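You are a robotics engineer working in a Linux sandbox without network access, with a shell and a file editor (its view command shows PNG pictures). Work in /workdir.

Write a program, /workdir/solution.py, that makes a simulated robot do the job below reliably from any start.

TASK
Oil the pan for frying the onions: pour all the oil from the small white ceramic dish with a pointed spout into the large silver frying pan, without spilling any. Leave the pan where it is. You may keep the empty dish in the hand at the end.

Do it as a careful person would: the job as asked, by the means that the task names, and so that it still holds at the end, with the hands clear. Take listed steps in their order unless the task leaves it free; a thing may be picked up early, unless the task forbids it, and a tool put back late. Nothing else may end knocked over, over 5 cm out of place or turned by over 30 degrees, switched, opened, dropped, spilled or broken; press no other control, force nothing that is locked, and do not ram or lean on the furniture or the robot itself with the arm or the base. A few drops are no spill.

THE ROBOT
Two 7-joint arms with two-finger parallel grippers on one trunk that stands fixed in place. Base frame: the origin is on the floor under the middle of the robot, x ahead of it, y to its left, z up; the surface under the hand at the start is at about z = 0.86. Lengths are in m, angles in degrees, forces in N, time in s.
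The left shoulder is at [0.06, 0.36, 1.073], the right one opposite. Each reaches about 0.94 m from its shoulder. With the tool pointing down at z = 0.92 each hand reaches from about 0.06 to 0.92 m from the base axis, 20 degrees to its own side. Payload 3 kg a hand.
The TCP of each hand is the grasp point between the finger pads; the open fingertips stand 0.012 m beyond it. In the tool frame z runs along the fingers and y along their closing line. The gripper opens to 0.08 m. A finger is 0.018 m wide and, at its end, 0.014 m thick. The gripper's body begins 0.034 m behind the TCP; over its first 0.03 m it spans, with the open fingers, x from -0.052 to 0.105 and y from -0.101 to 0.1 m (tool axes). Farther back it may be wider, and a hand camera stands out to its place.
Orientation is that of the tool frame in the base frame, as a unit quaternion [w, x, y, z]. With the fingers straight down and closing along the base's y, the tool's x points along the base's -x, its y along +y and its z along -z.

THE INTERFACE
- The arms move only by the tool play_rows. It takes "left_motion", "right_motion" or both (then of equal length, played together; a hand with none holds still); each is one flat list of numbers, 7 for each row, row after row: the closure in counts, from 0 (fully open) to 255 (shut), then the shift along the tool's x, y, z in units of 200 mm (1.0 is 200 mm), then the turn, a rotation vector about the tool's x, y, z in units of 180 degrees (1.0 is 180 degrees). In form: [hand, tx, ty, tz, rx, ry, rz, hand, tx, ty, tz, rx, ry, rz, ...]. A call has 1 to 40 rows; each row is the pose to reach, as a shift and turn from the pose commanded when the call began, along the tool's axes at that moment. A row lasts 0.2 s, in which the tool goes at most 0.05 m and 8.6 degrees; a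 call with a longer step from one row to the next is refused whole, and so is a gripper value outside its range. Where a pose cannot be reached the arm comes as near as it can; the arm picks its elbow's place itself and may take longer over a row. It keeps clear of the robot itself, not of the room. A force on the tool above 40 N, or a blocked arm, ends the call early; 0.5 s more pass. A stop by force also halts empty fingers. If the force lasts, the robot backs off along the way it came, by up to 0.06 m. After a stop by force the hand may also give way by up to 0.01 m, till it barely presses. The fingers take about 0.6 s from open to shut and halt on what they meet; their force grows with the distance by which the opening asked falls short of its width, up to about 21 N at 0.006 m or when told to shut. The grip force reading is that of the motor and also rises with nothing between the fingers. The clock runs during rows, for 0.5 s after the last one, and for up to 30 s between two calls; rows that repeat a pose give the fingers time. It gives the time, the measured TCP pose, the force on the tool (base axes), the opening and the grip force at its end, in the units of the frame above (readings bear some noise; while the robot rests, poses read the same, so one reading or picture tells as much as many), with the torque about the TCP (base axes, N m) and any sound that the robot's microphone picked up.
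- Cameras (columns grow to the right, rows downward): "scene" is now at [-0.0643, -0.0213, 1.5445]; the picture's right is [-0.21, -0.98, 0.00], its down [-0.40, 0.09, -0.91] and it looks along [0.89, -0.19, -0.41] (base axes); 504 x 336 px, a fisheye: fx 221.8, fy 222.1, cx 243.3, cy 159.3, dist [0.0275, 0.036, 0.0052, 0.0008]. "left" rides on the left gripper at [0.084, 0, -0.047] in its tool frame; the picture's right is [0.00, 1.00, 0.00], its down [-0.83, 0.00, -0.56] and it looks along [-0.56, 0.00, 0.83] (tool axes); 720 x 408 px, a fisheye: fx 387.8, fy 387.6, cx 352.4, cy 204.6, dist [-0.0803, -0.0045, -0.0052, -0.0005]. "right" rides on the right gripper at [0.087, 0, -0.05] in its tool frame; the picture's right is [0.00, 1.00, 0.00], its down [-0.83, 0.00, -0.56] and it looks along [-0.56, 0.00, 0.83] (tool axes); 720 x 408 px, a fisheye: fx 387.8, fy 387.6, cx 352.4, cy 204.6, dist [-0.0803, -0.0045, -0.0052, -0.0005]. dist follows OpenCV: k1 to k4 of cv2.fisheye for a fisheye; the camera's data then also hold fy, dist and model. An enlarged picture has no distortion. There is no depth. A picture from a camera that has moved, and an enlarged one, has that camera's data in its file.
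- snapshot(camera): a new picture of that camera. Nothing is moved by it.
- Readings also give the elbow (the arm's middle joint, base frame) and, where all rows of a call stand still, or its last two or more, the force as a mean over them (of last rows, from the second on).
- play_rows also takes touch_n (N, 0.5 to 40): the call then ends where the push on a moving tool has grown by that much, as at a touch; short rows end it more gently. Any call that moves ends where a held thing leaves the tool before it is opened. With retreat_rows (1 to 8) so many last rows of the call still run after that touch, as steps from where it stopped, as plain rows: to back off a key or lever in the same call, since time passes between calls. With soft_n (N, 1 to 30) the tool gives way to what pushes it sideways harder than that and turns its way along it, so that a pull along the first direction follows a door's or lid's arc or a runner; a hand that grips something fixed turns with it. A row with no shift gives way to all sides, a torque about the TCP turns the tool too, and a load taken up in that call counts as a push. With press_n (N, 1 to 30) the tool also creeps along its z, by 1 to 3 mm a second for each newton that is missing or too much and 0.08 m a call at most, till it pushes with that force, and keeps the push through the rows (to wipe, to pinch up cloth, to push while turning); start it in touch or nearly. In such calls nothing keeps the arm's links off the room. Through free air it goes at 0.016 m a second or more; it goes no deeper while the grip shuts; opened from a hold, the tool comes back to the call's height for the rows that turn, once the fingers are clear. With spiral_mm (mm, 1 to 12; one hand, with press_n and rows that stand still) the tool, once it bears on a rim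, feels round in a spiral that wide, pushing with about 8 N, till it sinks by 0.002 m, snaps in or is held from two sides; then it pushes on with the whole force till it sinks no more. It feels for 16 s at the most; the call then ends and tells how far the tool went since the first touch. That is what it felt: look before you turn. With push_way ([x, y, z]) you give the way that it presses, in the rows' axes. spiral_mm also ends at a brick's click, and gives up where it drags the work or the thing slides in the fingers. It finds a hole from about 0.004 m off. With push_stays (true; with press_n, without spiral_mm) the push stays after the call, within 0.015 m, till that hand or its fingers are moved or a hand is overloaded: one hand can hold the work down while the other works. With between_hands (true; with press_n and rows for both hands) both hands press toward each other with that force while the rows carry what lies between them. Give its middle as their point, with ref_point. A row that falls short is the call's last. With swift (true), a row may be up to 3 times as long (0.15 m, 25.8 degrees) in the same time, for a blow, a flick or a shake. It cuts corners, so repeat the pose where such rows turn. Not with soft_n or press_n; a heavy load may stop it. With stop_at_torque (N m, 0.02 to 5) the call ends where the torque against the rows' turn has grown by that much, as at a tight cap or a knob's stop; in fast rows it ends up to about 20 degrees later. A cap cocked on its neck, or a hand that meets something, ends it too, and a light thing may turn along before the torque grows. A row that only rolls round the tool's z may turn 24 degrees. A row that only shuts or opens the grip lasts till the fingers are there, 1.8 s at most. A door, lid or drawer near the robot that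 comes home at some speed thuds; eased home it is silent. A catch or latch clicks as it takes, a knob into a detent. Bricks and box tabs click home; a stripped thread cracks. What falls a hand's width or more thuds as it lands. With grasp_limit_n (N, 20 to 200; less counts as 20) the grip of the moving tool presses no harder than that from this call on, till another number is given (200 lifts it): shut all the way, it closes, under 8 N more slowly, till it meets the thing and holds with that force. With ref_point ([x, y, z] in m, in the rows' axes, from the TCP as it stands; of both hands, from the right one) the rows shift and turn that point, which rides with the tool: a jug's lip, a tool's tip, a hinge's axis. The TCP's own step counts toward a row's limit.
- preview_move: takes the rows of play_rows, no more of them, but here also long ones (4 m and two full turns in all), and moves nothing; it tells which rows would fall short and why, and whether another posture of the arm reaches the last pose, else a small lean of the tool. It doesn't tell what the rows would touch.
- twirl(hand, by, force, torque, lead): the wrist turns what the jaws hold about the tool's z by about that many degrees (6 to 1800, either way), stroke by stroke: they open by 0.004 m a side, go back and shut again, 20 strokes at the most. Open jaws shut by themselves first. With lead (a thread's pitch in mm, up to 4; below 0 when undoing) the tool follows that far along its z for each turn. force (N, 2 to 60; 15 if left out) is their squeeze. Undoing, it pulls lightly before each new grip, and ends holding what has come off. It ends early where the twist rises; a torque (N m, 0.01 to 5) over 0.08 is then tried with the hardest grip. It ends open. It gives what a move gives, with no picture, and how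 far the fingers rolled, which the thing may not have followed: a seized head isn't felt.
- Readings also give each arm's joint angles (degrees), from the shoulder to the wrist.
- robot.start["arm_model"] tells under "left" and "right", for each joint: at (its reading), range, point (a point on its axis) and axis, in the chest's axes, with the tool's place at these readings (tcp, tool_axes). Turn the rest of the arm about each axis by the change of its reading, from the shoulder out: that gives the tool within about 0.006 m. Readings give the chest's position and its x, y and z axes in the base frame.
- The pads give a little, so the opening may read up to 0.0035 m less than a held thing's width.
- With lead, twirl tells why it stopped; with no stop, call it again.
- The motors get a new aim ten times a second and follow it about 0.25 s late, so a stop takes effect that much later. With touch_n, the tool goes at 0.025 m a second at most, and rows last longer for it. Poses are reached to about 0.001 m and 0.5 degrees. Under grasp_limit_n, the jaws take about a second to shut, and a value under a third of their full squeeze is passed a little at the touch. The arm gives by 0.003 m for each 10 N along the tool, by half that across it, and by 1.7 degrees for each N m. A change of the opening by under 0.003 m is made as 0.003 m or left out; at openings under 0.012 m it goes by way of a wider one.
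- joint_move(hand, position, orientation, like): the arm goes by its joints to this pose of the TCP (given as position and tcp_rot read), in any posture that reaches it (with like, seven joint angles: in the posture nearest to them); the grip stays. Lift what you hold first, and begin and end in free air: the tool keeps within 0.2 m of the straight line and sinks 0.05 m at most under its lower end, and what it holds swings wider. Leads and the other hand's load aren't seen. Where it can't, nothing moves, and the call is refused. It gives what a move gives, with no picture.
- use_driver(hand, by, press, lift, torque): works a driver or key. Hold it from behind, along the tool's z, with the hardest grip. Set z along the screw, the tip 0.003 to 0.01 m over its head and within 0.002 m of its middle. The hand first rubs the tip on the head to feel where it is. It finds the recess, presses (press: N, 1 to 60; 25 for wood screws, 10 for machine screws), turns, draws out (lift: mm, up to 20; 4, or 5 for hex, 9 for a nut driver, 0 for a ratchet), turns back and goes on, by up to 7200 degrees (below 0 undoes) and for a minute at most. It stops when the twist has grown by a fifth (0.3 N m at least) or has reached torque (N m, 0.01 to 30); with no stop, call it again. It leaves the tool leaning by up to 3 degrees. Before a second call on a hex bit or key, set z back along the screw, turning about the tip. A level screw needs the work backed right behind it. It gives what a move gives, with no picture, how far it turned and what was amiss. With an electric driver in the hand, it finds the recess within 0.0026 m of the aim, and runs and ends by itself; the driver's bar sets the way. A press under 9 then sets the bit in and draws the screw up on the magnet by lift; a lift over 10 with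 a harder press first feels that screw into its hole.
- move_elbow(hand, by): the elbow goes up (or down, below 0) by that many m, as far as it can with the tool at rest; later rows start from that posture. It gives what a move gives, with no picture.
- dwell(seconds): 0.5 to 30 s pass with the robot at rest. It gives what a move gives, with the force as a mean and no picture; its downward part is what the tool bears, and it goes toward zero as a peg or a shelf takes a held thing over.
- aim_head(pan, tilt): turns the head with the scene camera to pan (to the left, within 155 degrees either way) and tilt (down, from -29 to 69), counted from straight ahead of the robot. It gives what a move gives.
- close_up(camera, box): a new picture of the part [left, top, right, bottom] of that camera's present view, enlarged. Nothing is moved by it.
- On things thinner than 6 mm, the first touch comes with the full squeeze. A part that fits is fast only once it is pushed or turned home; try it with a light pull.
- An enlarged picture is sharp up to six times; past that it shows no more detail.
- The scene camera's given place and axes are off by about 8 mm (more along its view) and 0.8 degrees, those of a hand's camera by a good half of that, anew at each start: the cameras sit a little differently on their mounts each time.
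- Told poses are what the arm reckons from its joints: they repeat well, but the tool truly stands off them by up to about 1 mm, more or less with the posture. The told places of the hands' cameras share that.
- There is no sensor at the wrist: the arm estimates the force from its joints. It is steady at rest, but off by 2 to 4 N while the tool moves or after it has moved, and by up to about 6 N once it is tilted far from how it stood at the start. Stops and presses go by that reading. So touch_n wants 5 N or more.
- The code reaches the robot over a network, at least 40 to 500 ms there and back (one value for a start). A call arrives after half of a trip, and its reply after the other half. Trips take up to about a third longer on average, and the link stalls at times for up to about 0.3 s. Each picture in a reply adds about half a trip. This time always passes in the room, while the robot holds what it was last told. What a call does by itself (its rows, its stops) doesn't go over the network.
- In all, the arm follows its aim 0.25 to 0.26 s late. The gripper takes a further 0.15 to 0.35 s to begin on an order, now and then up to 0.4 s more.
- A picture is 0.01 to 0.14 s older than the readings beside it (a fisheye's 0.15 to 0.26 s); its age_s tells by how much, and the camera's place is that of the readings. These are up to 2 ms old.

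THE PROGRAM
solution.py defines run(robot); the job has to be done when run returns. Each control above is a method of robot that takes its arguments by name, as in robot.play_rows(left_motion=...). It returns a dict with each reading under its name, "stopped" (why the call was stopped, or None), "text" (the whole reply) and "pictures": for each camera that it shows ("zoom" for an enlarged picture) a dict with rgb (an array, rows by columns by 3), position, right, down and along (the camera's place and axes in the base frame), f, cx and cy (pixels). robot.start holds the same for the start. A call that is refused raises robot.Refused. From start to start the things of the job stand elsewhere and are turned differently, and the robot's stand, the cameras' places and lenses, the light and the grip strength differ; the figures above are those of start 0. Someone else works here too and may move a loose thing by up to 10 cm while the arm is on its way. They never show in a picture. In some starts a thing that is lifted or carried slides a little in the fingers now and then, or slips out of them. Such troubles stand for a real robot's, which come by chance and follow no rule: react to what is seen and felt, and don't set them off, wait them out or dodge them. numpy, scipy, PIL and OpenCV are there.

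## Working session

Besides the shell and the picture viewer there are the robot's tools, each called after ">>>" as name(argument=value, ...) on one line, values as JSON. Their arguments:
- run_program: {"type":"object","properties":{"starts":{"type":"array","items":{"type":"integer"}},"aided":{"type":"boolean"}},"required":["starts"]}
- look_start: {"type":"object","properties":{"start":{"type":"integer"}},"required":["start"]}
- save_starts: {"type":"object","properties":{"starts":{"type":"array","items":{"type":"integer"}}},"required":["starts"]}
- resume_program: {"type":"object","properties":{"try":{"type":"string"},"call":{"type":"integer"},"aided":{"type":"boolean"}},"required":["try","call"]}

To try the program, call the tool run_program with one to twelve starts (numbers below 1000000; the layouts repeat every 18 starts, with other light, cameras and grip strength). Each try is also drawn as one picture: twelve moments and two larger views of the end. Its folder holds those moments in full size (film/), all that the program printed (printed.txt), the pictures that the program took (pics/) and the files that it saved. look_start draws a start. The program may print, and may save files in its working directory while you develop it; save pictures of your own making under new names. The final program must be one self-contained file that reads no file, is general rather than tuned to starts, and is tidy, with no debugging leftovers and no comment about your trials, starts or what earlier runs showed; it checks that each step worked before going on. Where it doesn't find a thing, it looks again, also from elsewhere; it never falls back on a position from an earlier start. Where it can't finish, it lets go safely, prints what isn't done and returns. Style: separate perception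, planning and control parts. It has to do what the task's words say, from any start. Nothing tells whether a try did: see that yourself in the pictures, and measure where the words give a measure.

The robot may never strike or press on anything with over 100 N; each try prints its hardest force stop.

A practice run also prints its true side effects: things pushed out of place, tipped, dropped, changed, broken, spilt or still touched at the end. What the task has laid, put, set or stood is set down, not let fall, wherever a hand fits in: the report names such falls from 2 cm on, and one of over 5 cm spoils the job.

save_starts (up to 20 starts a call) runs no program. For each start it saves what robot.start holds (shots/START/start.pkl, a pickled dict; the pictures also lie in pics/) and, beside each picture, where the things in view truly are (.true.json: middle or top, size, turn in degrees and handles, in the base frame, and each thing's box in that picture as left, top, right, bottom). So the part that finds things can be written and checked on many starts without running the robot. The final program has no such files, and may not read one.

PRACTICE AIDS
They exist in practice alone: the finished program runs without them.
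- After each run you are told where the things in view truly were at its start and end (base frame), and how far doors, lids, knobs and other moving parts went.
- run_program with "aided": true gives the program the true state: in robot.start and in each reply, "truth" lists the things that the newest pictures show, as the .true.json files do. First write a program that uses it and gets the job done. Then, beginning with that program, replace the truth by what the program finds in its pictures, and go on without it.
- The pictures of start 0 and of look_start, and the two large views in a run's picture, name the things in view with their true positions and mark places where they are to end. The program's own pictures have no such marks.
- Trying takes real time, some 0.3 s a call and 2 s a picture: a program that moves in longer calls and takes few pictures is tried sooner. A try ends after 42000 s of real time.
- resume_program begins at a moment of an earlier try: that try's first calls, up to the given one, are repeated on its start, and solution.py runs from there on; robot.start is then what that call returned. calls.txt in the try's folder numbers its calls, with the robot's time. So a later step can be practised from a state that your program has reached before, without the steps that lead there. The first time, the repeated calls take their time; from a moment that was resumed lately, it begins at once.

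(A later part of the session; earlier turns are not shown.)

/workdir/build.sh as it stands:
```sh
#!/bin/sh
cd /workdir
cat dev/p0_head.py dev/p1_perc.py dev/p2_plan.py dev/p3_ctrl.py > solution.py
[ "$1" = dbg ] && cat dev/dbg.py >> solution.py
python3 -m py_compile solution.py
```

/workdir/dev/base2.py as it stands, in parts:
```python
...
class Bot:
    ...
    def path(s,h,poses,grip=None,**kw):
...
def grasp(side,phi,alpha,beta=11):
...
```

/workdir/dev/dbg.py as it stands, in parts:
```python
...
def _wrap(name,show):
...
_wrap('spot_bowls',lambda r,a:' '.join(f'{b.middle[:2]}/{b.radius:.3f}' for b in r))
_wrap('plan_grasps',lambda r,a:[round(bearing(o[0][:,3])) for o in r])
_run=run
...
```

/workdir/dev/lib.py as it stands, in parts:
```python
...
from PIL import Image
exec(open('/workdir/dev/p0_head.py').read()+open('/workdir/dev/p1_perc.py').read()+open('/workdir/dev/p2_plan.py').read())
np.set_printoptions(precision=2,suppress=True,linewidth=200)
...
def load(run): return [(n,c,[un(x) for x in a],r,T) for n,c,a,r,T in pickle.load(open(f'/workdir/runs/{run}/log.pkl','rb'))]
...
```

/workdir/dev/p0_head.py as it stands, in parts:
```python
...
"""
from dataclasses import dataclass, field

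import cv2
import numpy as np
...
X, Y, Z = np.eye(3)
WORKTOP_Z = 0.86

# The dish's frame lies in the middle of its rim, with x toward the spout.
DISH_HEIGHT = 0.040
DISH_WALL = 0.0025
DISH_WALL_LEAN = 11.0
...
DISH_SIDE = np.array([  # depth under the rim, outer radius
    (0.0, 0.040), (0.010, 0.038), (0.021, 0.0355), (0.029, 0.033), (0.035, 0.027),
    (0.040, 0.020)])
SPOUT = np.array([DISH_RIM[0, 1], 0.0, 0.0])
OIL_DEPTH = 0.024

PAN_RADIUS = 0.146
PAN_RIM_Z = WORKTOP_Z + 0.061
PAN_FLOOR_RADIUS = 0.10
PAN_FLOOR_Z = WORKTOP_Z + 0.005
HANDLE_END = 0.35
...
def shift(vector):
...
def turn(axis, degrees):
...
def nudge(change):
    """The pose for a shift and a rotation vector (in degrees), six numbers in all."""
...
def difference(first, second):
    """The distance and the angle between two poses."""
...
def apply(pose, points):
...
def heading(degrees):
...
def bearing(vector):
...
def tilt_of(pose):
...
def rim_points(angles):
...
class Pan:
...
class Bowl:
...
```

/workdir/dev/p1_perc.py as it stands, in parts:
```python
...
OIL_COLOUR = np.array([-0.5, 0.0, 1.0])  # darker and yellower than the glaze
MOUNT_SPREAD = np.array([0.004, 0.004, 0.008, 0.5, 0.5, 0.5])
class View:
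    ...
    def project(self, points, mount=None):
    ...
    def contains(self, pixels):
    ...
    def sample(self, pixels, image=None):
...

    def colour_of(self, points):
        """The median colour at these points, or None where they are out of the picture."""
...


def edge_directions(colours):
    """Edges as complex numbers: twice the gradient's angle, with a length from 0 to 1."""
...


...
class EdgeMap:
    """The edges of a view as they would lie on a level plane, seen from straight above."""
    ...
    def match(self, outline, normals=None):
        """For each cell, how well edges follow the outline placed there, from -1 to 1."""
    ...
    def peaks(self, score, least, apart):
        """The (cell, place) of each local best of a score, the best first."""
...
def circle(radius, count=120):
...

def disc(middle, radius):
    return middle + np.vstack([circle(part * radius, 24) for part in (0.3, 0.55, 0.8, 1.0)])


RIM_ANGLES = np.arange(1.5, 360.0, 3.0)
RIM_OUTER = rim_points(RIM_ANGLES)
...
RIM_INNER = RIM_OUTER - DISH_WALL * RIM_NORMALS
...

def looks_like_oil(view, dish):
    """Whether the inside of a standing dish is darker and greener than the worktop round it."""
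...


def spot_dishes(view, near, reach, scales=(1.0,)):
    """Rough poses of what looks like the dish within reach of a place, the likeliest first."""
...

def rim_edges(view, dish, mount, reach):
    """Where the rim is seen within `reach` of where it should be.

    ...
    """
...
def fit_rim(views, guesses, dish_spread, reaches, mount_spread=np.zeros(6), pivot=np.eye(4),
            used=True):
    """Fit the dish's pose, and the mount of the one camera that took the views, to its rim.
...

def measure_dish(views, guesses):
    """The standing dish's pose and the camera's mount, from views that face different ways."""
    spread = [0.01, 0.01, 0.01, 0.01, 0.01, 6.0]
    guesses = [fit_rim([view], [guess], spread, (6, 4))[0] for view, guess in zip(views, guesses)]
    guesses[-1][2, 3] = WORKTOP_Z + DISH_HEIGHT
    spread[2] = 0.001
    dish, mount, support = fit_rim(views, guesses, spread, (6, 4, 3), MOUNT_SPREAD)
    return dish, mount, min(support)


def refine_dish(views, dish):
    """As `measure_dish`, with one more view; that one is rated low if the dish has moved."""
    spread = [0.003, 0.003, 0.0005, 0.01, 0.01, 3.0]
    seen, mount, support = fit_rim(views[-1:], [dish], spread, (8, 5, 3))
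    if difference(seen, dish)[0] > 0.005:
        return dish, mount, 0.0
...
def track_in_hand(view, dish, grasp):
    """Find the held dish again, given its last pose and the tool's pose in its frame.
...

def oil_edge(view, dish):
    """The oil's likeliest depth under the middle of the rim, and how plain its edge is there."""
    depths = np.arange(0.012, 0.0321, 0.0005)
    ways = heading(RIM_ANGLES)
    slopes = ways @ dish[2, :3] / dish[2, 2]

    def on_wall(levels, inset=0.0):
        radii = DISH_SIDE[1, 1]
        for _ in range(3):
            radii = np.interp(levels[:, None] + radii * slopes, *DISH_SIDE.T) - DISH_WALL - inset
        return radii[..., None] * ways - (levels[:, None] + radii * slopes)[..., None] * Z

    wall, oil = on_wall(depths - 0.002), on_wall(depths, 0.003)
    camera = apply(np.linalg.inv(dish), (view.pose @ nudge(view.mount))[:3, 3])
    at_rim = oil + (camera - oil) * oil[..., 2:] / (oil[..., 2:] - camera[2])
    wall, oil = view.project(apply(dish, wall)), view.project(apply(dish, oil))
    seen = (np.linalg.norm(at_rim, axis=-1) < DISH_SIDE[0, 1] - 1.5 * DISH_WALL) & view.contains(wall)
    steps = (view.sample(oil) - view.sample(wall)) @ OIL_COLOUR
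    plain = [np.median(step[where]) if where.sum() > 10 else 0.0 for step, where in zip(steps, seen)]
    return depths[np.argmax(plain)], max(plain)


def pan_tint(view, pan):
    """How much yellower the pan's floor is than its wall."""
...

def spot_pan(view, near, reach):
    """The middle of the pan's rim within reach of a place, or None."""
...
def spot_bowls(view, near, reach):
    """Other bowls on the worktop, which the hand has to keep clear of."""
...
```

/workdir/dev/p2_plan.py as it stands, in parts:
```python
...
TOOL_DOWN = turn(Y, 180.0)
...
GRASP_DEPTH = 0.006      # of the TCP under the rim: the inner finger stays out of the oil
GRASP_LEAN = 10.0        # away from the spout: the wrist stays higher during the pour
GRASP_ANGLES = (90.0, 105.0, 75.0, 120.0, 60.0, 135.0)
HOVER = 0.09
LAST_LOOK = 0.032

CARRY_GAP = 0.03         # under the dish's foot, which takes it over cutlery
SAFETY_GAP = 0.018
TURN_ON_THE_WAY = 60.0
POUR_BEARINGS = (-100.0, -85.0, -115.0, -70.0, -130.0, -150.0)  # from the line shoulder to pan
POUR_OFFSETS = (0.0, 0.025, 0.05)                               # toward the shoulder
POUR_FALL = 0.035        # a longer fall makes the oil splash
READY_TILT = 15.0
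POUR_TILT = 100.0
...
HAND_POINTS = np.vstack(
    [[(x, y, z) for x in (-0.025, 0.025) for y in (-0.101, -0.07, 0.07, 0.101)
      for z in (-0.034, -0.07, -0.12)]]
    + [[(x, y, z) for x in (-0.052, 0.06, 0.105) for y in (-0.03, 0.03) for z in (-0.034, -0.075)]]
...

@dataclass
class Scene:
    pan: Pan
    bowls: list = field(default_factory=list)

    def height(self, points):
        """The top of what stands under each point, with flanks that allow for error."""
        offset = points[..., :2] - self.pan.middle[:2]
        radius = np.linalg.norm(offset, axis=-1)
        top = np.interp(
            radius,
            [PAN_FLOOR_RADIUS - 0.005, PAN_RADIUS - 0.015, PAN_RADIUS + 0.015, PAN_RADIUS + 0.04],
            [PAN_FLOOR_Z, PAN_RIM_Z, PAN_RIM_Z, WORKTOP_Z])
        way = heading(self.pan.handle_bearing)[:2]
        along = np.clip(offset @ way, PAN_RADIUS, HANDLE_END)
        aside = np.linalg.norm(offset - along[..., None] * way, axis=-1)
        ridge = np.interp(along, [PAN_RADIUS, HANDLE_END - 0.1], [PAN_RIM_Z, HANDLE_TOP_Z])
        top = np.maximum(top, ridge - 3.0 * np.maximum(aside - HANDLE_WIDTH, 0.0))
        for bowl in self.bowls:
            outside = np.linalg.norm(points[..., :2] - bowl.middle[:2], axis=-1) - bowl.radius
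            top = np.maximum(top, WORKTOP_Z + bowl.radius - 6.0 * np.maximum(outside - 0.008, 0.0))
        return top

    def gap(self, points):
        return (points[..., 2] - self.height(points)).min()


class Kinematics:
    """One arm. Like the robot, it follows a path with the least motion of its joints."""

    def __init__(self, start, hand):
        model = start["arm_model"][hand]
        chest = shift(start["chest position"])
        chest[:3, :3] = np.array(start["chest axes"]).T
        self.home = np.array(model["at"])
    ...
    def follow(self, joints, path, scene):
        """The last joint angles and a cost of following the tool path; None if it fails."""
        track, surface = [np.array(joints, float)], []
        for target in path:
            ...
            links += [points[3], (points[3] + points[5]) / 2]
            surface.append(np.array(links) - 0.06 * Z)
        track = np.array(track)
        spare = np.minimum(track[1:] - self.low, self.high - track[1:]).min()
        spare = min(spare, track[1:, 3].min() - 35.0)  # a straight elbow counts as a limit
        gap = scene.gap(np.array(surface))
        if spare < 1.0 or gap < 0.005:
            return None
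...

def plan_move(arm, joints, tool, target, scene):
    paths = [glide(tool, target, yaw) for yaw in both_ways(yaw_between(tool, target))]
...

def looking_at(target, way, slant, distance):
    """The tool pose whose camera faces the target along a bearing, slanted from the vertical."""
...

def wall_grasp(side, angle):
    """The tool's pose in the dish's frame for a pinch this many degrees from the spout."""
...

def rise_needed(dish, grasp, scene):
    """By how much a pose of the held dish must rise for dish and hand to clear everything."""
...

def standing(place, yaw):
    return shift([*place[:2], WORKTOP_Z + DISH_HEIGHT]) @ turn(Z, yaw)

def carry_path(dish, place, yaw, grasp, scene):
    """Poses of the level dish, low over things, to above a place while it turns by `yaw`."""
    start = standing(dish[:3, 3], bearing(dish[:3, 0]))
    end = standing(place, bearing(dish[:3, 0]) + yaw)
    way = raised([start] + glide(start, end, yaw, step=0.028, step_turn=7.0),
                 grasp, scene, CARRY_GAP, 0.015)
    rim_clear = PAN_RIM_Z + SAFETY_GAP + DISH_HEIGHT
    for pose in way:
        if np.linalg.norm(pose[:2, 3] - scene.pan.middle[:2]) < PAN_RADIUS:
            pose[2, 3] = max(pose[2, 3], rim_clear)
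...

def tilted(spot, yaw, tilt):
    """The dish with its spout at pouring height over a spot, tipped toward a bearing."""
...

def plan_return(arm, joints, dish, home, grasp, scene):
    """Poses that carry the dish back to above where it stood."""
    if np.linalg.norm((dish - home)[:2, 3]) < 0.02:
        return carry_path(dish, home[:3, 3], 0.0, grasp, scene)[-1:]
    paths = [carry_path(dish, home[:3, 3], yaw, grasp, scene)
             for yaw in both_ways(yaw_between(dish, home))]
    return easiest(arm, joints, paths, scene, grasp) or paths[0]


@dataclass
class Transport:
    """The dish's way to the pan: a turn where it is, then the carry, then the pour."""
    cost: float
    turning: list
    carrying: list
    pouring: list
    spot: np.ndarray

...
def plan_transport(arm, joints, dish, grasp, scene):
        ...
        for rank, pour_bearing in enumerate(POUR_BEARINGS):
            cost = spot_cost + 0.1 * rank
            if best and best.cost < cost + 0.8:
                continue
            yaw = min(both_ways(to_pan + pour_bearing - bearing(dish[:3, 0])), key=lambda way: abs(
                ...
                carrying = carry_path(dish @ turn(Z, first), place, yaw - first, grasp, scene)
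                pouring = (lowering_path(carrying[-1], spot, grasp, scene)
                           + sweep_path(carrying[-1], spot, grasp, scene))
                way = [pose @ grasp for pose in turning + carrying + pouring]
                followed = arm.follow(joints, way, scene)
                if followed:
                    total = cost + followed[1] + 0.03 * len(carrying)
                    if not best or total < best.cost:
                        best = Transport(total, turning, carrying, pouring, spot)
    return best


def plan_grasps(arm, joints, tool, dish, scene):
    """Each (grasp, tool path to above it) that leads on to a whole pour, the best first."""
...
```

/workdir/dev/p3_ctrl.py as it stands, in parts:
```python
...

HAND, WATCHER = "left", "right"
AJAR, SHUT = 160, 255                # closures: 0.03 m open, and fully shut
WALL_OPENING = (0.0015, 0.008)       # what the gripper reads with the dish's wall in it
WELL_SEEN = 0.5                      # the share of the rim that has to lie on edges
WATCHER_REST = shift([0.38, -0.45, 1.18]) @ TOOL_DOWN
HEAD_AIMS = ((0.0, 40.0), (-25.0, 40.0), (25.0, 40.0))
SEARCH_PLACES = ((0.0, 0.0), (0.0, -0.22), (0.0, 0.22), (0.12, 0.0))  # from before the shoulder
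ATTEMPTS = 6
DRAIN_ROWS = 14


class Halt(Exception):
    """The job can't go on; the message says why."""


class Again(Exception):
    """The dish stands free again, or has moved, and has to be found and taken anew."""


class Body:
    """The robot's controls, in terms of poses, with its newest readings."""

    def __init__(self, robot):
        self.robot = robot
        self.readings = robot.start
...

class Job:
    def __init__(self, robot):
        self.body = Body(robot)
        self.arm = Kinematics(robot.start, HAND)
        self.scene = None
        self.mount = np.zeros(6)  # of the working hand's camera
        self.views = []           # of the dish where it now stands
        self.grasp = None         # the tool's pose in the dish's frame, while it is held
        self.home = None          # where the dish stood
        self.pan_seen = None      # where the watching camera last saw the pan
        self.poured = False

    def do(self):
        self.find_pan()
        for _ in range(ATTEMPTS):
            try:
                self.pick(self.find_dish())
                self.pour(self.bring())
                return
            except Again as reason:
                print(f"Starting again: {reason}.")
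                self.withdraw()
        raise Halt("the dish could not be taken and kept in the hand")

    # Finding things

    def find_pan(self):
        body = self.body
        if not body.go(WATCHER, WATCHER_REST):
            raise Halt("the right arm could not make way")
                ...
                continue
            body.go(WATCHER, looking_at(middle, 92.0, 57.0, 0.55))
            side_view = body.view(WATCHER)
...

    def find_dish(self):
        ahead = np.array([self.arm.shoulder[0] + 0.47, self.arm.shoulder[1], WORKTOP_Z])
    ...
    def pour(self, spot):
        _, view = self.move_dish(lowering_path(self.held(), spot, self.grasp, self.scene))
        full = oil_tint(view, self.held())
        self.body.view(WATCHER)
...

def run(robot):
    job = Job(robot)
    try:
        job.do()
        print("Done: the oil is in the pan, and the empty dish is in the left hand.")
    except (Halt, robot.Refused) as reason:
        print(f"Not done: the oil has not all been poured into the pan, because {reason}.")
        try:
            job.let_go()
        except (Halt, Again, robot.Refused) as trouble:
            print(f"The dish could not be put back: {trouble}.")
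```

```bash
cd /workdir && python3 - <<'E'
import re
# ---- perception
s=open('dev/p1_perc.py').read()
a=s.index('def looks_like_oil'); b=s.index('def rim_edges')
s=s[:a]+'''def spot_dishes(view, near, reach, least, scales=(1.0,)):
    """Rough poses of rims with a spout, level with a place and near it, the likeliest first."""
    edge_map = EdgeMap(view, near, reach + 0.06, 0.002)
    yaws = np.arange(0.0, 360.0, 6.0)
    outline = (RIM_OUTER + RIM_INNER) / 2
    scores = np.array([np.max([edge_map.match(apply(turn(Z, yaw), scale * outline))
                               for scale in scales], axis=0) for yaw in yaws])
    clutter = cv2.blur(np.abs(edge_map.edges), (70, 70))
    dishes = []
    for cell, place in edge_map.peaks(scores.max(axis=0) - 0.5 * clutter, least, 0.03):
        by_yaw = scores[:, cell[0], cell[1]]
        if by_yaw.max() - np.median(by_yaw) > 0.05:
            dishes.append(shift(place) @ turn(Z, yaws[by_yaw.argmax()]))
    return dishes


'''+s[b:]
a=s.index('def measure_dish'); b=s.index('def refine_dish')
s=s[:a]+'''def measure_dish(views, guesses):
    """The standing dish's pose and the camera's mount, from views that face different ways.

    Also gives how well the rim is seen in the views after the first, distant one.
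    """
    rim_z = guesses[-1][2, 3]
    spread = [0.01, 0.01, 0.01, 0.01, 0.01, 6.0]
    guesses = [fit_rim([view], [guess], spread, (6, 4))[0] for view, guess in zip(views, guesses)]
    guesses[-1][2, 3] = rim_z
    spread[2:5] = 0.001, 1.0, 1.0
    dish, mount, support = fit_rim(views, guesses, spread, (6, 4, 3), MOUNT_SPREAD)
    return dish, mount, min(support[1:])


'''+s[b:]
a=s.index('def oil_edge'); b=s.index('def spot_pan')
s=s[:a]+'''def oil_edge(view, dish):
    """How plainly the edge of a level pool of oil shows on the dish's wall, at any depth."""
    depths = np.arange(0.016, 0.0321, 0.0005)[:, None]
    ways = heading(RIM_ANGLES)
    slopes = ways @ dish[2, :3] / dish[2, 2]

    def on_wall(levels, inset):
        radii = DISH_SIDE[1, 1]
        for _ in range(3):
            radii = np.interp(levels + radii * slopes, *DISH_SIDE.T) - DISH_WALL - inset
        return radii[..., None] * ways - (levels + radii * slopes)[..., None] * Z

    wall, oil = on_wall(depths - 0.002, 0.0), on_wall(depths, 0.003)
    camera = apply(np.linalg.inv(dish), (view.pose @ nudge(view.mount))[:3, 3])
    at_rim = oil + (camera - oil) * oil[..., 2:] / (oil[..., 2:] - camera[2])
    wall, oil = view.project(apply(dish, wall)), view.project(apply(dish, oil))
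    seen = view.contains(wall) & (np.linalg.norm(at_rim, axis=-1) < 0.9 * DISH_SIDE[0, 1])
    steps = (view.sample(oil) - view.sample(wall)) @ OIL_COLOUR
    return max((np.median(step[where]) for step, where in zip(steps, seen) if where.sum() > 10),
               default=0.0)


'''+s[b:]
s=s.replace('''def disc(middle, radius):
    return middle + np.vstack([circle(part * radius, 24) for part in (0.3, 0.55, 0.8, 1.0)])


''','')
a=s.index('    def colour_of'); b=s.index('def edge_directions')
s=s[:a].rstrip()+'\n\n\n'+s[b:]
open('dev/p1_perc.py','w').write(s)

s=open('dev/p0_head.py').read()
s=s.replace("OIL_DEPTH = 0.024\n","")
s=s.replace("WORKTOP_Z = 0.86\n","WORKTOP_Z = 0.86\nHOOD_Z = 1.52  # the underside of the hood over the hob\n")
s=s.replace("PAN_FLOOR_Z = WORKTOP_Z + 0.005","PAN_FLOOR_Z = WORKTOP_Z + 0.004")
open('dev/p0_head.py','w').write(s)

# ---- planning
s=open('dev/p2_plan.py').read()
s=s.replace('''GRASP_LEAN = 10.0        # away from the spout: the wrist stays higher during the pour
GRASP_ANGLES = (90.0, 105.0, 75.0, 120.0, 60.0, 135.0)
''','''GRASP_ANGLES = (90.0, 105.0, 75.0, 120.0, 60.0, 135.0)  # round the rim, from the spout
# Leans away from the spout, which keep the wrist higher during the pour, and leans with the
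# wall. An upright hand needs less room, but tips the dish a little as it lifts it.
GRASP_LEANS = ((10.0, DISH_WALL_LEAN), (10.0, 0.0), (0.0, 0.0))
''')
s=s.replace("CARRY_GAP = 0.03         # under","CARRY_GAP = 0.035        # under")
s=s.replace('''    def gap(self, points):
        return (points[..., 2] - self.height(points)).min()
''','''    def gap(self, points):
        return (points[..., 2] - self.height(points)).min()

    def from_pan(self, points):
        return np.linalg.norm(points[..., :2] - self.pan.middle[:2], axis=-1)

    def standing(self, place, yaw):
        """The pose of the dish when it stands at a place, on the worktop or in the pan."""
        floor = PAN_FLOOR_Z if self.from_pan(place) < PAN_RADIUS else WORKTOP_Z
        return shift([*place[:2], floor + DISH_HEIGHT]) @ turn(Z, yaw)
''')
s=s.replace("        radius = np.linalg.norm(offset, axis=-1)\n        top = np.interp(\n            radius,","        top = np.interp(\n            self.from_pan(points),")
s=s.replace("track, surface = [np.array(joints, float)], []","track, middles = [np.array(joints, float)], []")
s=s.replace("            surface.append(np.array(links) - 0.06 * Z)\n        track = np.array(track)","            middles += links\n        track, middles = np.array(track), np.array(middles)")
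s=s.replace("        gap = scene.gap(np.array(surface))\n","""        under_hood = middles[scene.from_pan(middles) < HOOD_REACH]
        gap = min([scene.gap(middles), *(HOOD_Z - under_hood[:, 2])]) - LINK_RADIUS
""")
s=s.replace("SAFETY_GAP = 0.018\n","SAFETY_GAP = 0.018\nLINK_RADIUS = 0.06\nHOOD_REACH = 0.25        # from the pan's middle\n")
a=s.index('def wall_grasp'); b=s.index('def rise_needed')
s=s[:a]+'''def wall_grasp(side, angle, lean, wall_lean):
    """The tool's pose in the dish's frame for a pinch this many degrees from the spout."""
    radius = np.linalg.norm(rim_points(angle)) - DISH_WALL / 2
    radius -= GRASP_DEPTH * np.tan(np.radians(DISH_WALL_LEAN))
    return (turn(Z, side * (angle - 90.0)) @ shift([0.0, side * radius, -GRASP_DEPTH])
            @ turn(X, -side * wall_lean) @ turn(Y, -lean) @ TOOL_DOWN)


'''+s[b:]
a=s.index('def standing(place, yaw)'); b=s.index('def carry_path')
s=s[:a]+s[b:]
a=s.index('def carry_path'); b=s.index('def tilted')
s=s[:a]+'''def carry_path(dish, place, yaw, grasp, scene):
    """Poses of the level dish, low over things, to above a place while it turns by `yaw`."""
    start = scene.standing(dish[:3, 3], bearing(dish[:3, 0]))
    end = scene.standing(place, bearing(dish[:3, 0]) + yaw)
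    way = [start] + glide(start, end, yaw, step=0.028, step_turn=7.0)
    return raised(way, grasp, scene, CARRY_GAP, 0.015)


'''+s[b:]
a=s.index('def plan_return'); b=s.index('@dataclass\nclass Transport')
s=s[:a]+'''def plan_return(arm, joints, dish, home, grasp, scene):
    """Poses that carry the dish back to above where it stood."""
    paths = [carry_path(dish, home[:3, 3], yaw, grasp, scene)
             for yaw in both_ways(yaw_between(dish, home))]
    return easiest(arm, joints, paths, scene, grasp) or paths[0]


def roomiest_place(dish, grasp, scene):
    """The place in the pan where the hand has most room to stand the dish."""
    hand = apply(dish @ grasp, HAND_POINTS) - dish[:3, 3]
    return max(scene.pan.middle + circle(0.05, 24),
               key=lambda place: scene.gap(scene.standing(place, 0.0)[:3, 3] + hand))


'''+s[b:]
a=s.index('def plan_grasps')
s=s[:a]+'''@dataclass
class Pinch:
    """A way to take the dish: the tool's pose in its frame on closing, and once it hangs."""
    cost: float
    closing: np.ndarray
    holding: np.ndarray
    approach: list


def plan_pinch(arm, joints, tool, dish, scene):
    """The best pinch that leads on to a whole pour, or None."""
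    candidates = []
    for (lean_rank, leans), (angle_rank, angle), side in product(
            enumerate(GRASP_LEANS), enumerate(GRASP_ANGLES), (-1, 1)):
        closing = wall_grasp(side, angle, *leans)
        gap = scene.gap(apply(dish @ closing, HAND_POINTS))
        if gap > 0.005:
            cost = 2.5 * lean_rank + 0.4 * angle_rank + max(0.03 - gap, 0.0) / 0.015
            candidates.append((cost, closing, wall_grasp(side, angle, leans[0], DISH_WALL_LEAN)))
    best = None
    for cost, closing, holding in sorted(candidates, key=lambda candidate: candidate[0]):
        if best and best.cost < cost + 2.5:
            break
        hover = dish @ closing @ shift(-HOVER * Z)
        for yaw in both_ways(yaw_between(tool, hover)):
            approach = glide(tool, hover, yaw)
            reached = arm.follow(joints, approach + glide(hover, dish @ closing), scene)
            transport = reached and plan_transport(arm, reached[0], dish, holding, scene)
            if transport and (not best or cost + reached[1] + transport.cost < best.cost):
                best = Pinch(cost + reached[1] + transport.cost, closing, holding, approach)
    return best
'''
open('dev/p2_plan.py','w').write(s)
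s=open('dev/p0_head.py').read()
s=s.replace("from dataclasses import dataclass, field\n","from dataclasses import dataclass, field\nfrom itertools import product\n")
open('dev/p0_head.py','w').write(s)
E
cat > dev/t_plan.py <<'E'
from lib import *
import time
np.set_printoptions(precision=3)
st=pickle.load(open('/workdir/shots/0/start.pkl','rb')); arm=Kinematics(st,'left')
rng=np.random.default_rng(int(sys.argv[1])); inpan=len(sys.argv)>3
for i in range(int(sys.argv[2])):
    off=np.array([rng.choice([-.05,0,.05]),rng.choice([0,.05,.1]),0])
    scene=Scene(Pan(np.array([.573,-.2355,PAN_RIM_Z])+off,50.),[Bowl(np.array([.73,.342,0])+off,.076),Bowl(np.array([.757,.537,0])+off,.092)])
    p=np.array([rng.uniform(.42,.60),rng.uniform(.2,.47),0])+off
    p[0]=max(p[0],.42)
    if inpan: p=scene.pan.middle+0.085*np.sqrt(rng.uniform())*heading(rng.uniform(0,360))
    dish=scene.standing(p,rng.uniform(-180,180))
    t0=looking_at(dish[:3,3],0.,15,.3); tool=looking_at(dish[:3,3],-45.,38,.22); f=arm.follow(arm.home,glide(arm.tool,looking_at(np.array([.53,.36,.86]),0,15,.3))+glide(looking_at(np.array([.53,.36,.86]),0,15,.3),t0)+glide(t0,tool),scene)
    if not f: print('no look',dish[:2,3]); continue
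    q=f[0]
    t0=time.time(); o=plan_pinch(arm,q,tool,dish,scene); dt=time.time()-t0
    if not o: print(f'NONE {dt:.1f}s',(dish[:3,3]-off)[:2],off[:2],round(bearing(dish[:,0]))); continue
    q1,c1=arm.follow(q,o.approach+glide(o.approach[-1],dish@o.closing),scene); tr=plan_transport(arm,q1,dish,o.holding,scene)
    tips=[apply(p,SPOUT)[2].item()-PAN_FLOOR_Z for p in tr.pouring[-15:]]
    if i<3 or o.cost>6 or dt>8: print(f'{dt:.1f}s',(dish[:3,3]-off)[:2],round(bearing(dish[:,0])),'grasp',round(bearing(o.closing[:,3])),'tool tilt',round(180-tilt_of(o.closing)),f'cost {o.cost:.1f} {c1:.1f} {tr.cost:.1f} rows',len(tr.turning),len(tr.carrying),'z',round(tr.carrying[-1][2,3],3),'fall',np.array(tips)[[0,3,7,11,14]])
E
cd dev; (python3 t_plan.py 1 30 > /tmp/a.txt &) ; python3 t_plan.py 2 24 pan; sleep 5; echo; cat /tmp/a.txt; nproc
```

```text
no look [ 0.602 -0.251]
no look [ 0.559 -0.262]
no look [ 0.689 -0.199]
no look [ 0.62  -0.224]
no look [ 0.678 -0.191]
no look [ 0.575 -0.297]
no look [ 0.617 -0.221]
no look [ 0.569 -0.27 ]
no look [ 0.651 -0.232]
no look [ 0.506 -0.237]
no look [ 0.682 -0.149]
no look [ 0.564 -0.156]
no look [ 0.582 -0.186]
0.2s [ 0.559 -0.223] -48 grasp -90 tool tilt 0 cost 7.8 0.2 1.3 rows 10 13 z 0.939 fall [0.06  0.053 0.047 0.059 0.097]
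no look [ 0.587 -0.171]
no look [ 0.601 -0.155]
no look [ 0.588 -0.176]
no look [ 0.642 -0.138]
no look [ 0.573 -0.218]
no look [ 0.676 -0.144]
no look [ 0.577 -0.188]

2
```

```bash
cd /workdir/dev; sleep 20; cat /tmp/a.txt; cat > /tmp/t.py <<'E'
import sys; sys.path.insert(0,'/workdir/dev')
from lib import *
st=pickle.load(open('/workdir/shots/0/start.pkl','rb')); arm=Kinematics(st,'left')
scene=Scene(Pan(np.array([.573,-.2355,PAN_RIM_Z]),50.))
p=np.array([.6,-.25,.9]); q=arm.home; cur=arm.tool
for t in (looking_at(np.array([.53,.36,.86]),0,15,.3),looking_at(p,0.,15,.3),looking_at(p,45,15,.24),looking_at(p,-45,38,.22)):
    for pose in glide(cur,t):
        r=arm.solve(q,pose)
        if r is None: print('fail',pose[:3,3]); break
        q=r[0]
    cur=t; print(t[:3,3],q,r and r[1][[3,5]].ravel())
print(arm.low,arm.high)
E
python3 /tmp/t.py
```

```text
[0.52 0.36 1.08] [  0.97  -4.17  -0.94 119.84  -0.06  83.54   0.05] [0.12 0.36 1.39 0.5  0.36 1.3 ]
fail [ 0.58 -0.15  1.11]
[ 0.59 -0.25  1.12] [ 31.22  45.38  16.67  45.05   1.6  104.65  44.77] None
fail [ 0.59 -0.25  1.12]
[ 0.6  -0.25  1.06] [ 31.22  45.38  16.67  45.05   1.6  104.65  44.77] None
fail [ 0.6  -0.25  1.06]
[ 0.57 -0.22  1.03] [ 31.22  45.38  16.67  45.05   1.6  104.65  44.77] None
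[-164.  -99. -164.    6. -164.  -33. -209.] [164.  99. 164. 174. 164. 179. 119.]
```

```bash
cd /workdir/dev; cat /tmp/a.txt; pgrep -fa t_plan; sed -n '/^def carry_path/,/^def tilted/p' p2_plan.py; sed -n '/^def rise_needed/,/^def carry_path/p' p2_plan.py
```

```text
2.2s [0.591 0.239] 162 grasp 105 tool tilt 15 cost 4.5 0.6 3.6 rows 0 19 z 0.939 fall [0.048 0.035 0.035 0.035 0.061]
11.8s [0.496 0.423] -33 grasp 105 tool tilt 15 cost 5.2 0.3 4.5 rows 0 26 z 0.939 fall [0.048 0.035 0.035 0.035 0.061]
9.4s [0.425 0.403] 14 grasp -75 tool tilt 15 cost 4.2 1.2 2.2 rows 0 27 z 0.939 fall [0.064 0.066 0.07  0.075 0.091]
1.2s [0.56  0.366] 150 grasp 90 tool tilt 15 cost 6.5 0.8 4.8 rows 0 24 z 0.939 fall [0.048 0.035 0.035 0.035 0.076]
7.2s [0.568 0.384] 103 grasp 120 tool tilt 15 cost 8.2 2.0 5.0 rows 0 24 z 0.945 fall [0.048 0.035 0.035 0.035 0.066]
4.7s [0.585 0.423] 139 grasp 60 tool tilt 0 cost 9.7 0.6 2.5 rows 36 27 z 0.939 fall [0.066 0.069 0.088 0.109 0.138]
def carry_path(dish, place, yaw, grasp, scene):
    """Poses of the level dish, low over things, to above a place while it turns by `yaw`."""
    start = scene.standing(dish[:3, 3], bearing(dish[:3, 0]))
    end = scene.standing(place, bearing(dish[:3, 0]) + yaw)
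    way = [start] + glide(start, end, yaw, step=0.028, step_turn=7.0)
    return raised(way, grasp, scene, CARRY_GAP, 0.015)


def tilted(spot, yaw, tilt):
def rise_needed(dish, grasp, scene):
    """By how much a pose of the held dish must rise for dish and hand to clear everything."""
    return SAFETY_GAP - scene.gap(apply(dish, np.vstack([DISH_POINTS, apply(grasp, HAND_POINTS)])))


def raised(dishes, grasp, scene, least, climb):
    """The poses, each lifted just clear, with no more than `climb` from one to the next."""
    rises = np.array([max(rise_needed(dish, grasp, scene), least) for dish in dishes])
    rows_apart = np.abs(np.subtract.outer(*[np.arange(len(dishes))] * 2))
    rises = (rises - climb * rows_apart).max(axis=1)
    return [shift(rise * Z) @ dish for rise, dish in zip(rises, dishes)]


def carry_path(dish, place, yaw, grasp, scene):
```

```bash
cd /workdir && python3 - <<'E'
s=open('dev/p2_plan.py').read()
s=s.replace('''                pouring = (lowering_path(carrying[-1], spot, grasp, scene)
                           + sweep_path(carrying[-1], spot, grasp, scene))
                way = [pose @ grasp for pose in turning + carrying + pouring]
                followed = arm.follow(joints, way, scene)
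                if followed:
                    total = cost + followed[1] + 0.03 * len(carrying)
                    if not best or total < best.cost:
                        best = Transport(total, turning, carrying, pouring, spot)
''','''                way = turning + carrying + lowering_path(carrying[-1], spot, grasp, scene) + sweep
                followed = arm.follow(joints, [pose @ grasp for pose in way], scene)
                if followed:
                    total = cost + followed[1] + 0.03 * len(carrying)
                    if not best or total < best.cost:
                        best = Transport(total, turning, carrying, spot)
''')
s=s.replace('''            cost = spot_cost + 0.1 * rank
            if best and best.cost < cost + 0.8:
''','''            sweep = sweep_path(turn(Z, to_pan + pour_bearing), spot, grasp, scene)
            fall = np.mean([apply(pose, SPOUT)[2] for pose in sweep[3:-2]]) - PAN_FLOOR_Z
            cost = spot_cost + 0.1 * rank + (fall - POUR_FALL) / 0.015
            if best and best.cost < cost + 1.5:
''')
s=s.replace("    carrying: list\n    pouring: list\n","    carrying: list\n")
s=s.replace('''def looking_at(target, way, slant, distance):''','''def plan_view(arm, joints, tool, target, viewpoints, scene):
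    """A tool path to the first of the viewpoints onto a target that the arm reaches, or None."""
    outward = bearing(target - arm.shoulder)
    for way, slant, distance in viewpoints:
        path = plan_move(arm, joints, tool, looking_at(target, outward + way, slant, distance), scene)
        if path:
            return path
    return None


def looking_at(target, way, slant, distance):''')
a=s.index('def plan_move'); b=s.index('def plan_view'); c=s.index('def looking_at'); d=s.index('def wall_grasp')
s=s[:a]+s[c:d]+'''def plan_view(arm, joints, tool, target, viewpoints, scene):
    """A tool path to the first of the viewpoints onto a target that the arm reaches, or None."""
    outward = bearing(target - arm.shoulder)
    for way, slant, distance in viewpoints:
        goal = looking_at(target, outward + way, slant, distance)
        paths = [glide(tool, goal, yaw) for yaw in both_ways(yaw_between(tool, goal))]
        path = easiest(arm, joints, paths, scene)
        if path:
            return path
    return None


'''+s[d:]
open('dev/p2_plan.py','w').write(s)

s=open('dev/p3_ctrl.py').read()
a=s.index('HAND, WATCHER ='); b=s.index('class Halt')
s=s[:a]+'''HAND, WATCHER = "left", "right"
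AJAR, SHUT = 160, 255           # closures: 0.03 m open, and fully shut
WALL_OPENING = (0.0015, 0.010)  # what the gripper reads with the dish's wall in it
WELL_SEEN = 0.5                 # the share of the rim that has to lie on edges
OIL_SEEN = 0.09                 # the step in colour at the edge of the oil
MOST_SINK = 0.005               # of the dish in the fingers, before it is gripped anew
DRAIN_ROWS = 14
ATTEMPTS = 8
REGRIPS = 3

WATCHER_REST = shift([0.38, -0.45, 1.18]) @ TOOL_DOWN
HEAD_AIMS = ((0.0, 40.0), (-25.0, 40.0), (25.0, 40.0))
SEARCH_OFFSETS = ((0.47, 0.0), (0.47, -0.22), (0.47, 0.22), (0.59, 0.0))  # from the shoulder

# Viewpoints: the bearing from the line shoulder to target, the slant, and the distance.
# Each list goes from the best view to the one that is easiest to reach.
WIDE_VIEWS = ((0.0, 15.0, 0.42), (0.0, 35.0, 0.40))
NEAR_VIEWS = ((0.0, 25.0, 0.30), (0.0, 40.0, 0.30), (0.0, 50.0, 0.32))
BOWL_VIEWS = ((0.0, 34.0, 0.48), (0.0, 45.0, 0.50))
CLOSE_VIEWS = (((45.0, 15.0, 0.24), (35.0, 35.0, 0.23), (20.0, 45.0, 0.24)),
               ((-45.0, 38.0, 0.22), (-30.0, 45.0, 0.24), (-15.0, 50.0, 0.26)))


'''+s[b:]
a=s.index('class Job'); b=s.index('    # Finding things')
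s=s[:a]+'''class Job:
    def __init__(self, robot):
        self.body = Body(robot)
        self.arm = Kinematics(robot.start, HAND)
        self.scene = None
        self.pan_seen = None      # where the watching camera last saw the pan
        self.mount = np.zeros(6)  # of the working hand's camera
        self.views = []           # of the dish where it now stands
        self.last_place = None    # of the dish
        self.home = None          # where the dish last stood on the worktop
        self.grasp = None         # the tool's pose in the dish's frame, while it is held
        self.regrips = 0
        self.poured = False

    def do(self):
        self.find_pan()
        for _ in range(ATTEMPTS):
            try:
                self.pick(self.find_dish())
                if not self.poured:
                    self.pour(self.bring())
                self.hold_clear()
                return
            except Again as reason:
                print(f"Starting again: {reason}.")
                self.withdraw()
        raise Halt("the dish could not be taken and kept in the hand")

'''+s[b:]
s=s.replace("looking_at(middle, 92.0, 57.0, 0.55)","looking_at(middle, 92.0, 57.0, 0.48)")
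a=s.index('    def find_dish'); b=s.index('def run(robot)')
s=s[:a]+'''    def look(self, target, viewpoints):
        """The empty hand's view of a target, or None if it gets to none of the viewpoints."""
        body = self.body
        path = plan_view(self.arm, body.joints(HAND), body.tool(HAND), target, viewpoints,
                         self.scene)
        return body.view(HAND, self.mount) if path and body.play(HAND, path, 0) else None

    def find_dish(self):
        """Look where the dish last was, then over the worktop and into the pan; and again."""
        searches = [(self.arm.shoulder + [*offset, 0.0], WIDE_VIEWS, 0.33)
                    for offset in SEARCH_OFFSETS]
        searches.append((self.scene.pan.middle, NEAR_VIEWS, 0.2))
        if self.last_place is not None:
            searches.insert(0, (self.last_place, NEAR_VIEWS, 0.2))
        for least in (0.42, 0.28):
            for place, viewpoints, reach in searches[:1] + searches:
                place = self.scene.standing(place, 0.0)[:3, 3]
                survey = self.look(place, viewpoints)
                for guess in spot_dishes(survey, place, reach, least)[:2] if survey else []:
                    dish = self.look_closely(survey, guess)
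                    if dish is not None:
                        return dish
        raise Halt("the dish was not found standing upright")

    def look_closely(self, survey, guess):
        """The dish's exact pose, or None if it isn't the dish or moves meanwhile."""
        place = self.scene.standing(guess[:3, 3], 0.0)[:3, 3]
        if self.scene.from_pan(place) > HOOD_REACH:
            self.find_bowls(place)
        views, guesses = [survey], [guess]
        for viewpoints in CLOSE_VIEWS:
            view = self.look(place, viewpoints)
            found = view and spot_dishes(view, place, 0.03, 0.3, (0.94, 1.0, 1.06))
            if not found or difference(found[0], guess)[0] > 0.03:
                return None
            views.append(view)
            guesses.append(found[0])
        dish, mount, support = measure_dish(views, guesses)
        if support < WELL_SEEN or np.any(np.abs(mount) > 4 * MOUNT_SPREAD):
            return None
        self.mount, self.views, self.last_place = mount, views, dish[:3, 3]
        return dish

    def find_bowls(self, place):
        view = self.look(place + 0.17 * X, BOWL_VIEWS)
        if view:
            self.scene.bowls = [
                bowl for bowl in spot_bowls(view, place, 0.35)
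                if np.linalg.norm((bowl.middle - place)[:2]) > bowl.radius + 0.02]

    # Taking the dish

    def pick(self, dish):
        body = self.body
        pinch = plan_pinch(self.arm, body.joints(HAND), body.tool(HAND), dish, self.scene)
        if pinch is None:
            raise Halt("the hand has no way to take the dish and pour from it")
        if not body.play(HAND, pinch.approach, AJAR):
            raise Again("the hand did not get over the dish")
        for back in (LAST_LOOK, 0.0):
            dish = self.confirm(dish)
            if not body.go(HAND, dish @ pinch.closing @ shift(-back * Z), step=0.015):
                raise Again("the fingers did not get round the dish's wall")
        dish = self.confirm(dish)
        body.grip(HAND, SHUT)
        if not WALL_OPENING[0] < body.opening(HAND) < WALL_OPENING[1]:
            raise Again("the fingers did not close on the dish's wall")
        self.grasp = pinch.holding
        if self.home is None or self.scene.from_pan(dish[:3, 3]) > PAN_RADIUS:
            self.home = dish

    def confirm(self, dish):
        self.views.append(self.body.view(HAND, self.mount))
        dish, mount, support = refine_dish(self.views, dish)
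        if support < WELL_SEEN:
            raise Again("the dish is no longer where it was")
        self.mount = mount
        return dish

    # Holding the dish

    def held(self):
        return self.body.tool(HAND) @ np.linalg.inv(self.grasp)

    def move_dish(self, poses):
        """Lead the held dish through the poses; gives the view of how it sits in the hand then."""
        arrived = self.body.play(HAND, [pose @ self.grasp for pose in poses])
        self.last_place = self.held()[:3, 3]
        if self.body.opening(HAND) < WALL_OPENING[0]:
            self.grasp = None
            raise Again("the dish slipped out of the fingers")
        view = self.body.view(HAND, self.mount)
        dish, support = track_in_hand(view, self.held(), self.grasp)
        distance, angle = difference(dish, self.held())
        if support > WELL_SEEN and (distance > 0.002 or angle > 2.5):
            self.grasp = np.linalg.inv(dish) @ self.body.tool(HAND)
        if not arrived:
            raise Halt("the arm was stopped with the dish in its hand")
        return view

    def carry(self, poses):
        self.move_dish(glide(self.held(), poses[0], step=0.012) + poses[1:])

    def check_grip(self):
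        if self.grasp[2, 3] > MOST_SINK - GRASP_DEPTH and self.regrips < REGRIPS:
            self.regrips += 1
            self.set_down()
            raise Again("the dish slid in the fingers and was set down for a better grip")

    def plan(self):
        transport = plan_transport(
            self.arm, self.body.joints(HAND), self.held(), self.grasp, self.scene)
        if transport is None:
            self.set_down()
            raise Again("the arm had no way to pour with that grip")
        return transport

    def bring(self):
        """Take the dish into the pan, still level; gives the spot to pour on."""
        self.pan_has_moved()
        transport = self.plan()
        self.carry(transport.turning or transport.carrying[:1])
        self.check_grip()
        for _ in range(ATTEMPTS):
            transport = self.plan()
            self.carry(transport.turning + transport.carrying)
            if not self.pan_has_moved():
                self.check_grip()
                return transport.spot
        raise Halt("the pan does not stay in place")

    def pour(self, spot):
        """Tip the dish, let it drain and tip it back, till no oil is seen in it."""
        self.move_dish(lowering_path(self.held(), spot, self.grasp, self.scene))
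        for _ in range(3):
            sweep = sweep_path(self.held(), spot, self.grasp, self.scene)
            self.move_dish(sweep + sweep[-1:] * DRAIN_ROWS)
            drained = tilt_of(self.held()) > POUR_TILT - 10.0
            view = self.move_dish(lowering_path(self.held(), spot, self.grasp, self.scene))
            self.poured = drained and oil_edge(view, self.held()) < OIL_SEEN
            if self.poured:
                return
        raise Halt("oil stays in the dish")

    def hold_clear(self):
        self.move_dish(righting_path(self.held(), self.grasp, self.scene))

    # Letting go

    def set_down(self):
        """Stand the held dish in the pan if it is over that, and else where it came from."""
        dish = self.held()
        if self.scene.from_pan(dish[:3, 3]) < PAN_FLOOR_RADIUS:
            place = roomiest_place(dish, self.grasp, self.scene)
            self.carry(carry_path(dish, place, 0.0, self.grasp, self.scene))
            self.release()
        else:
            self.put_back()

    def put_back(self):
        if tilt_of(self.held()) > READY_TILT:
            self.hold_clear()
        self.carry(plan_return(self.arm, self.body.joints(HAND), self.held(), self.home,
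                               self.grasp, self.scene))
        self.release()

    def release(self):
        """Lower the held dish till it stands, and open the fingers."""
        dish = self.scene.standing(self.held()[:3, 3], bearing(self.held()[:3, 0]))
        self.body.go(HAND, dish @ self.grasp, step=0.005, touch_n=6.0)
        self.body.grip(HAND, AJAR)
        self.grasp = None

    def withdraw(self):
        """Open the empty hand and take it straight up, clear of everything."""
        body = self.body
        if body.closures[HAND] == SHUT:
            body.grip(HAND, AJAR)
        tool = body.tool(HAND)
        lowest = apply(tool, np.vstack([HAND_POINTS, np.zeros(3)]))[:, 2].min()
        if lowest < WORKTOP_Z + 0.12:
            body.go(HAND, shift((WORKTOP_Z + 0.12 - lowest) * Z) @ tool, step=0.025)

    def let_go(self):
        if self.grasp is not None:
            self.put_back()
        self.withdraw()


'''+s[b:]
a=s.index('def run(robot)')
s=s[:a]+'''def run(robot):
    job = Job(robot)
    try:
        job.do()
        print("Done: the oil is in the pan, and the empty dish is in the left hand.")
    except (Halt, robot.Refused) as reason:
        missing = "the empty dish is not in the hand" if job.poured else "the oil is not poured"
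        print(f"Not done: {missing}, because {reason}.")
        try:
            job.let_go()
        except (Halt, Again, robot.Refused) as trouble:
            print(f"The dish could not be put back: {trouble}.")
'''
open('dev/p3_ctrl.py','w').write(s)
s=open('dev/dbg.py').read()
s=s.replace("oil_tint","oil_edge").replace("_wrap('plan_grasps',lambda r,a:[round(bearing(o[0][:,3])) for o in r])","_wrap('plan_pinch',lambda r,a:r and f'{r.cost:.1f} at {bearing(r.closing[:,3]):.0f} tilt {180-tilt_of(r.closing):.0f}')")
open('dev/dbg.py','w').write(s)
E
./build.sh dbg; cat > dev/t_plan.py <<'E'
from lib import *
import time
src=open('/workdir/dev/p3_ctrl.py').read(); exec(src[:src.index('class Halt')])
np.set_printoptions(precision=3)
st=pickle.load(open('/workdir/shots/0/start.pkl','rb')); arm=Kinematics(st,'left')
rng=np.random.default_rng(int(sys.argv[1])); inpan=len(sys.argv)>3
for i in range(int(sys.argv[2])):
    off=np.array([rng.choice([-.05,0,.05]),rng.choice([0,.05,.1]),0])
    scene=Scene(Pan(np.array([.573,-.2355,PAN_RIM_Z])+off,50.),[Bowl(np.array([.73,.342,0])+off,.076),Bowl(np.array([.757,.537,0])+off,.092)])
    p=np.array([rng.uniform(.42,.60),rng.uniform(.2,.47),0])+off
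    p[0]=max(p[0],.42)
    if inpan: p=scene.pan.middle+0.085*np.sqrt(rng.uniform())*heading(rng.uniform(0,360))
    dish=scene.standing(p,rng.uniform(-180,180)); q=arm.home; tool=arm.tool; ok=True
    for tgt,vs in ((np.array([.53,.36,.9]),NEAR_VIEWS),(dish[:3,3],NEAR_VIEWS),*[(dish[:3,3],v) for v in CLOSE_VIEWS]):
        path=plan_view(arm,q,tool,tgt,vs,scene)
        if not path: ok=False; break
        q=arm.follow(q,path,scene)[0]; tool=path[-1]
    rho=np.linalg.norm((p-arm.shoulder)[:2])
    if not ok: print('no look',vs[0],round(rho,2),flush=True); continue
    t0=time.time(); o=plan_pinch(arm,q,tool,dish,scene); dt=time.time()-t0
    if not o: print(f'NONE {dt:.1f}s',(dish[:3,3]-off)[:2],off[:2],round(bearing(dish[:,0])),round(rho,2),flush=True); continue
    q1,c1=arm.follow(q,o.approach+glide(o.approach[-1],dish@o.closing),scene); tr=plan_transport(arm,q1,dish,o.holding,scene)
    tips=[apply(p,SPOUT)[2].item()-PAN_FLOOR_Z for p in sweep_path(tr.carrying[-1],tr.spot,o.holding,scene)]
    if inpan or o.cost>6 or dt>8 or tips[7]>.05: print(f'{dt:.1f}s',round(rho,2),(dish[:3,3]-off)[:2],round(bearing(dish[:,0])),'grasp',round(bearing(o.closing[:,3])),'tool tilt',round(180-tilt_of(o.closing)),f'cost {o.cost:.1f} {c1:.1f} {tr.cost:.1f} rows',len(tr.turning),len(tr.carrying),'fall',np.array(tips)[[3,7,11,14]],flush=True)
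E
cd dev; export OMP_NUM_THREADS=1; python3 t_plan.py 1 30 > /tmp/a.txt & python3 t_plan.py 2 20 pan; wait; echo; cat /tmp/a.txt
```

```text
NONE 0.6s [ 0.552 -0.251] [0.05 0.  ] 82 0.82
0.1s 0.8 [ 0.509 -0.262] -126 grasp -90 tool tilt 10 cost 6.2 0.3 1.9 rows 0 9 fall [0.046 0.039 0.039 0.076]
NONE 2.3s [ 0.639 -0.249] [0.05 0.05] 66 0.84
0.9s 0.81 [ 0.62  -0.274] 99 grasp 90 tool tilt 0 cost 13.6 2.9 4.4 rows 0 14 fall [0.036 0.035 0.063 0.092]
NONE 0.0s [ 0.628 -0.191] [0.05 0.  ] -142 0.83
NONE 0.7s [ 0.525 -0.297] [0.05 0.  ] -34 0.83
3.4s 0.8 [ 0.617 -0.271] 41 grasp 90 tool tilt 15 cost 6.4 0.5 5.8 rows 0 31 fall [0.035 0.035 0.035 0.076]
0.1s 0.65 [ 0.524 -0.243] -102 grasp 90 tool tilt 15 cost 1.6 0.2 1.4 rows 0 11 fall [0.046 0.039 0.039 0.076]
0.5s 0.81 [ 0.619 -0.27 ] 121 grasp 60 tool tilt 0 cost 17.2 3.1 6.2 rows 0 17 fall [0.035 0.066 0.109 0.135]
0.6s 0.68 [ 0.511 -0.195] -109 grasp -75 tool tilt 15 cost 6.0 0.2 3.3 rows 0 10 fall [0.066 0.07  0.075 0.091]
NONE 0.2s [ 0.601 -0.232] [0.05 0.  ] 120 0.84
0.1s 0.75 [ 0.506 -0.237] 157 grasp -105 tool tilt 15 cost 3.6 0.6 1.0 rows 0 12 fall [0.035 0.035 0.035 0.059]
0.1s 0.8 [ 0.632 -0.249] -98 grasp -90 tool tilt 15 cost 3.1 0.2 1.4 rows 0 11 fall [0.046 0.039 0.039 0.076]
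0.8s 0.72 [ 0.614 -0.256] 102 grasp 105 tool tilt 0 cost 8.7 0.6 1.5 rows 12 13 fall [0.035 0.035 0.041 0.081]
0.3s 0.76 [ 0.632 -0.186] -159 grasp -105 tool tilt 0 cost 8.4 0.4 0.9 rows 0 6 fall [0.035 0.035 0.041 0.081]
0.4s 0.69 [ 0.559 -0.223] -48 grasp -90 tool tilt 0 cost 8.9 0.3 2.4 rows 10 13 fall [0.053 0.047 0.059 0.097]
0.6s 0.75 [ 0.537 -0.221] -71 grasp -90 tool tilt 0 cost 8.8 0.2 2.3 rows 0 15 fall [0.053 0.047 0.059 0.097]
0.1s 0.75 [ 0.651 -0.205] -105 grasp -90 tool tilt 0 cost 8.9 0.2 2.1 rows 0 11 fall [0.053 0.047 0.059 0.097]
NONE 3.9s [ 0.538 -0.226] [0.05 0.05] 61 0.75
6.3s 0.77 [ 0.592 -0.238] 41 grasp -135 tool tilt 10 cost 9.7 0.4 3.2 rows 22 13 fall [0.035 0.035 0.035 0.075]

9.8s 0.39 [0.496 0.423] -33 grasp 105 tool tilt 15 cost 5.3 0.3 4.6 rows 0 26 fall [0.035 0.035 0.035 0.061]
1.2s 0.5 [0.56  0.366] 150 grasp 90 tool tilt 15 cost 6.6 0.8 4.9 rows 0 24 fall [0.035 0.035 0.035 0.076]
6.5s 0.46 [0.568 0.384] 103 grasp 120 tool tilt 15 cost 8.3 2.0 5.1 rows 0 24 fall [0.035 0.035 0.035 0.066]
0.6s 0.56 [0.564 0.252] -151 grasp -75 tool tilt 15 cost 5.1 0.4 3.9 rows 0 21 fall [0.066 0.07  0.075 0.091]
4.5s 0.55 [0.585 0.423] 139 grasp 60 tool tilt 10 cost 12.5 1.1 7.3 rows 36 26 fall [0.04  0.055 0.091 0.121]
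```

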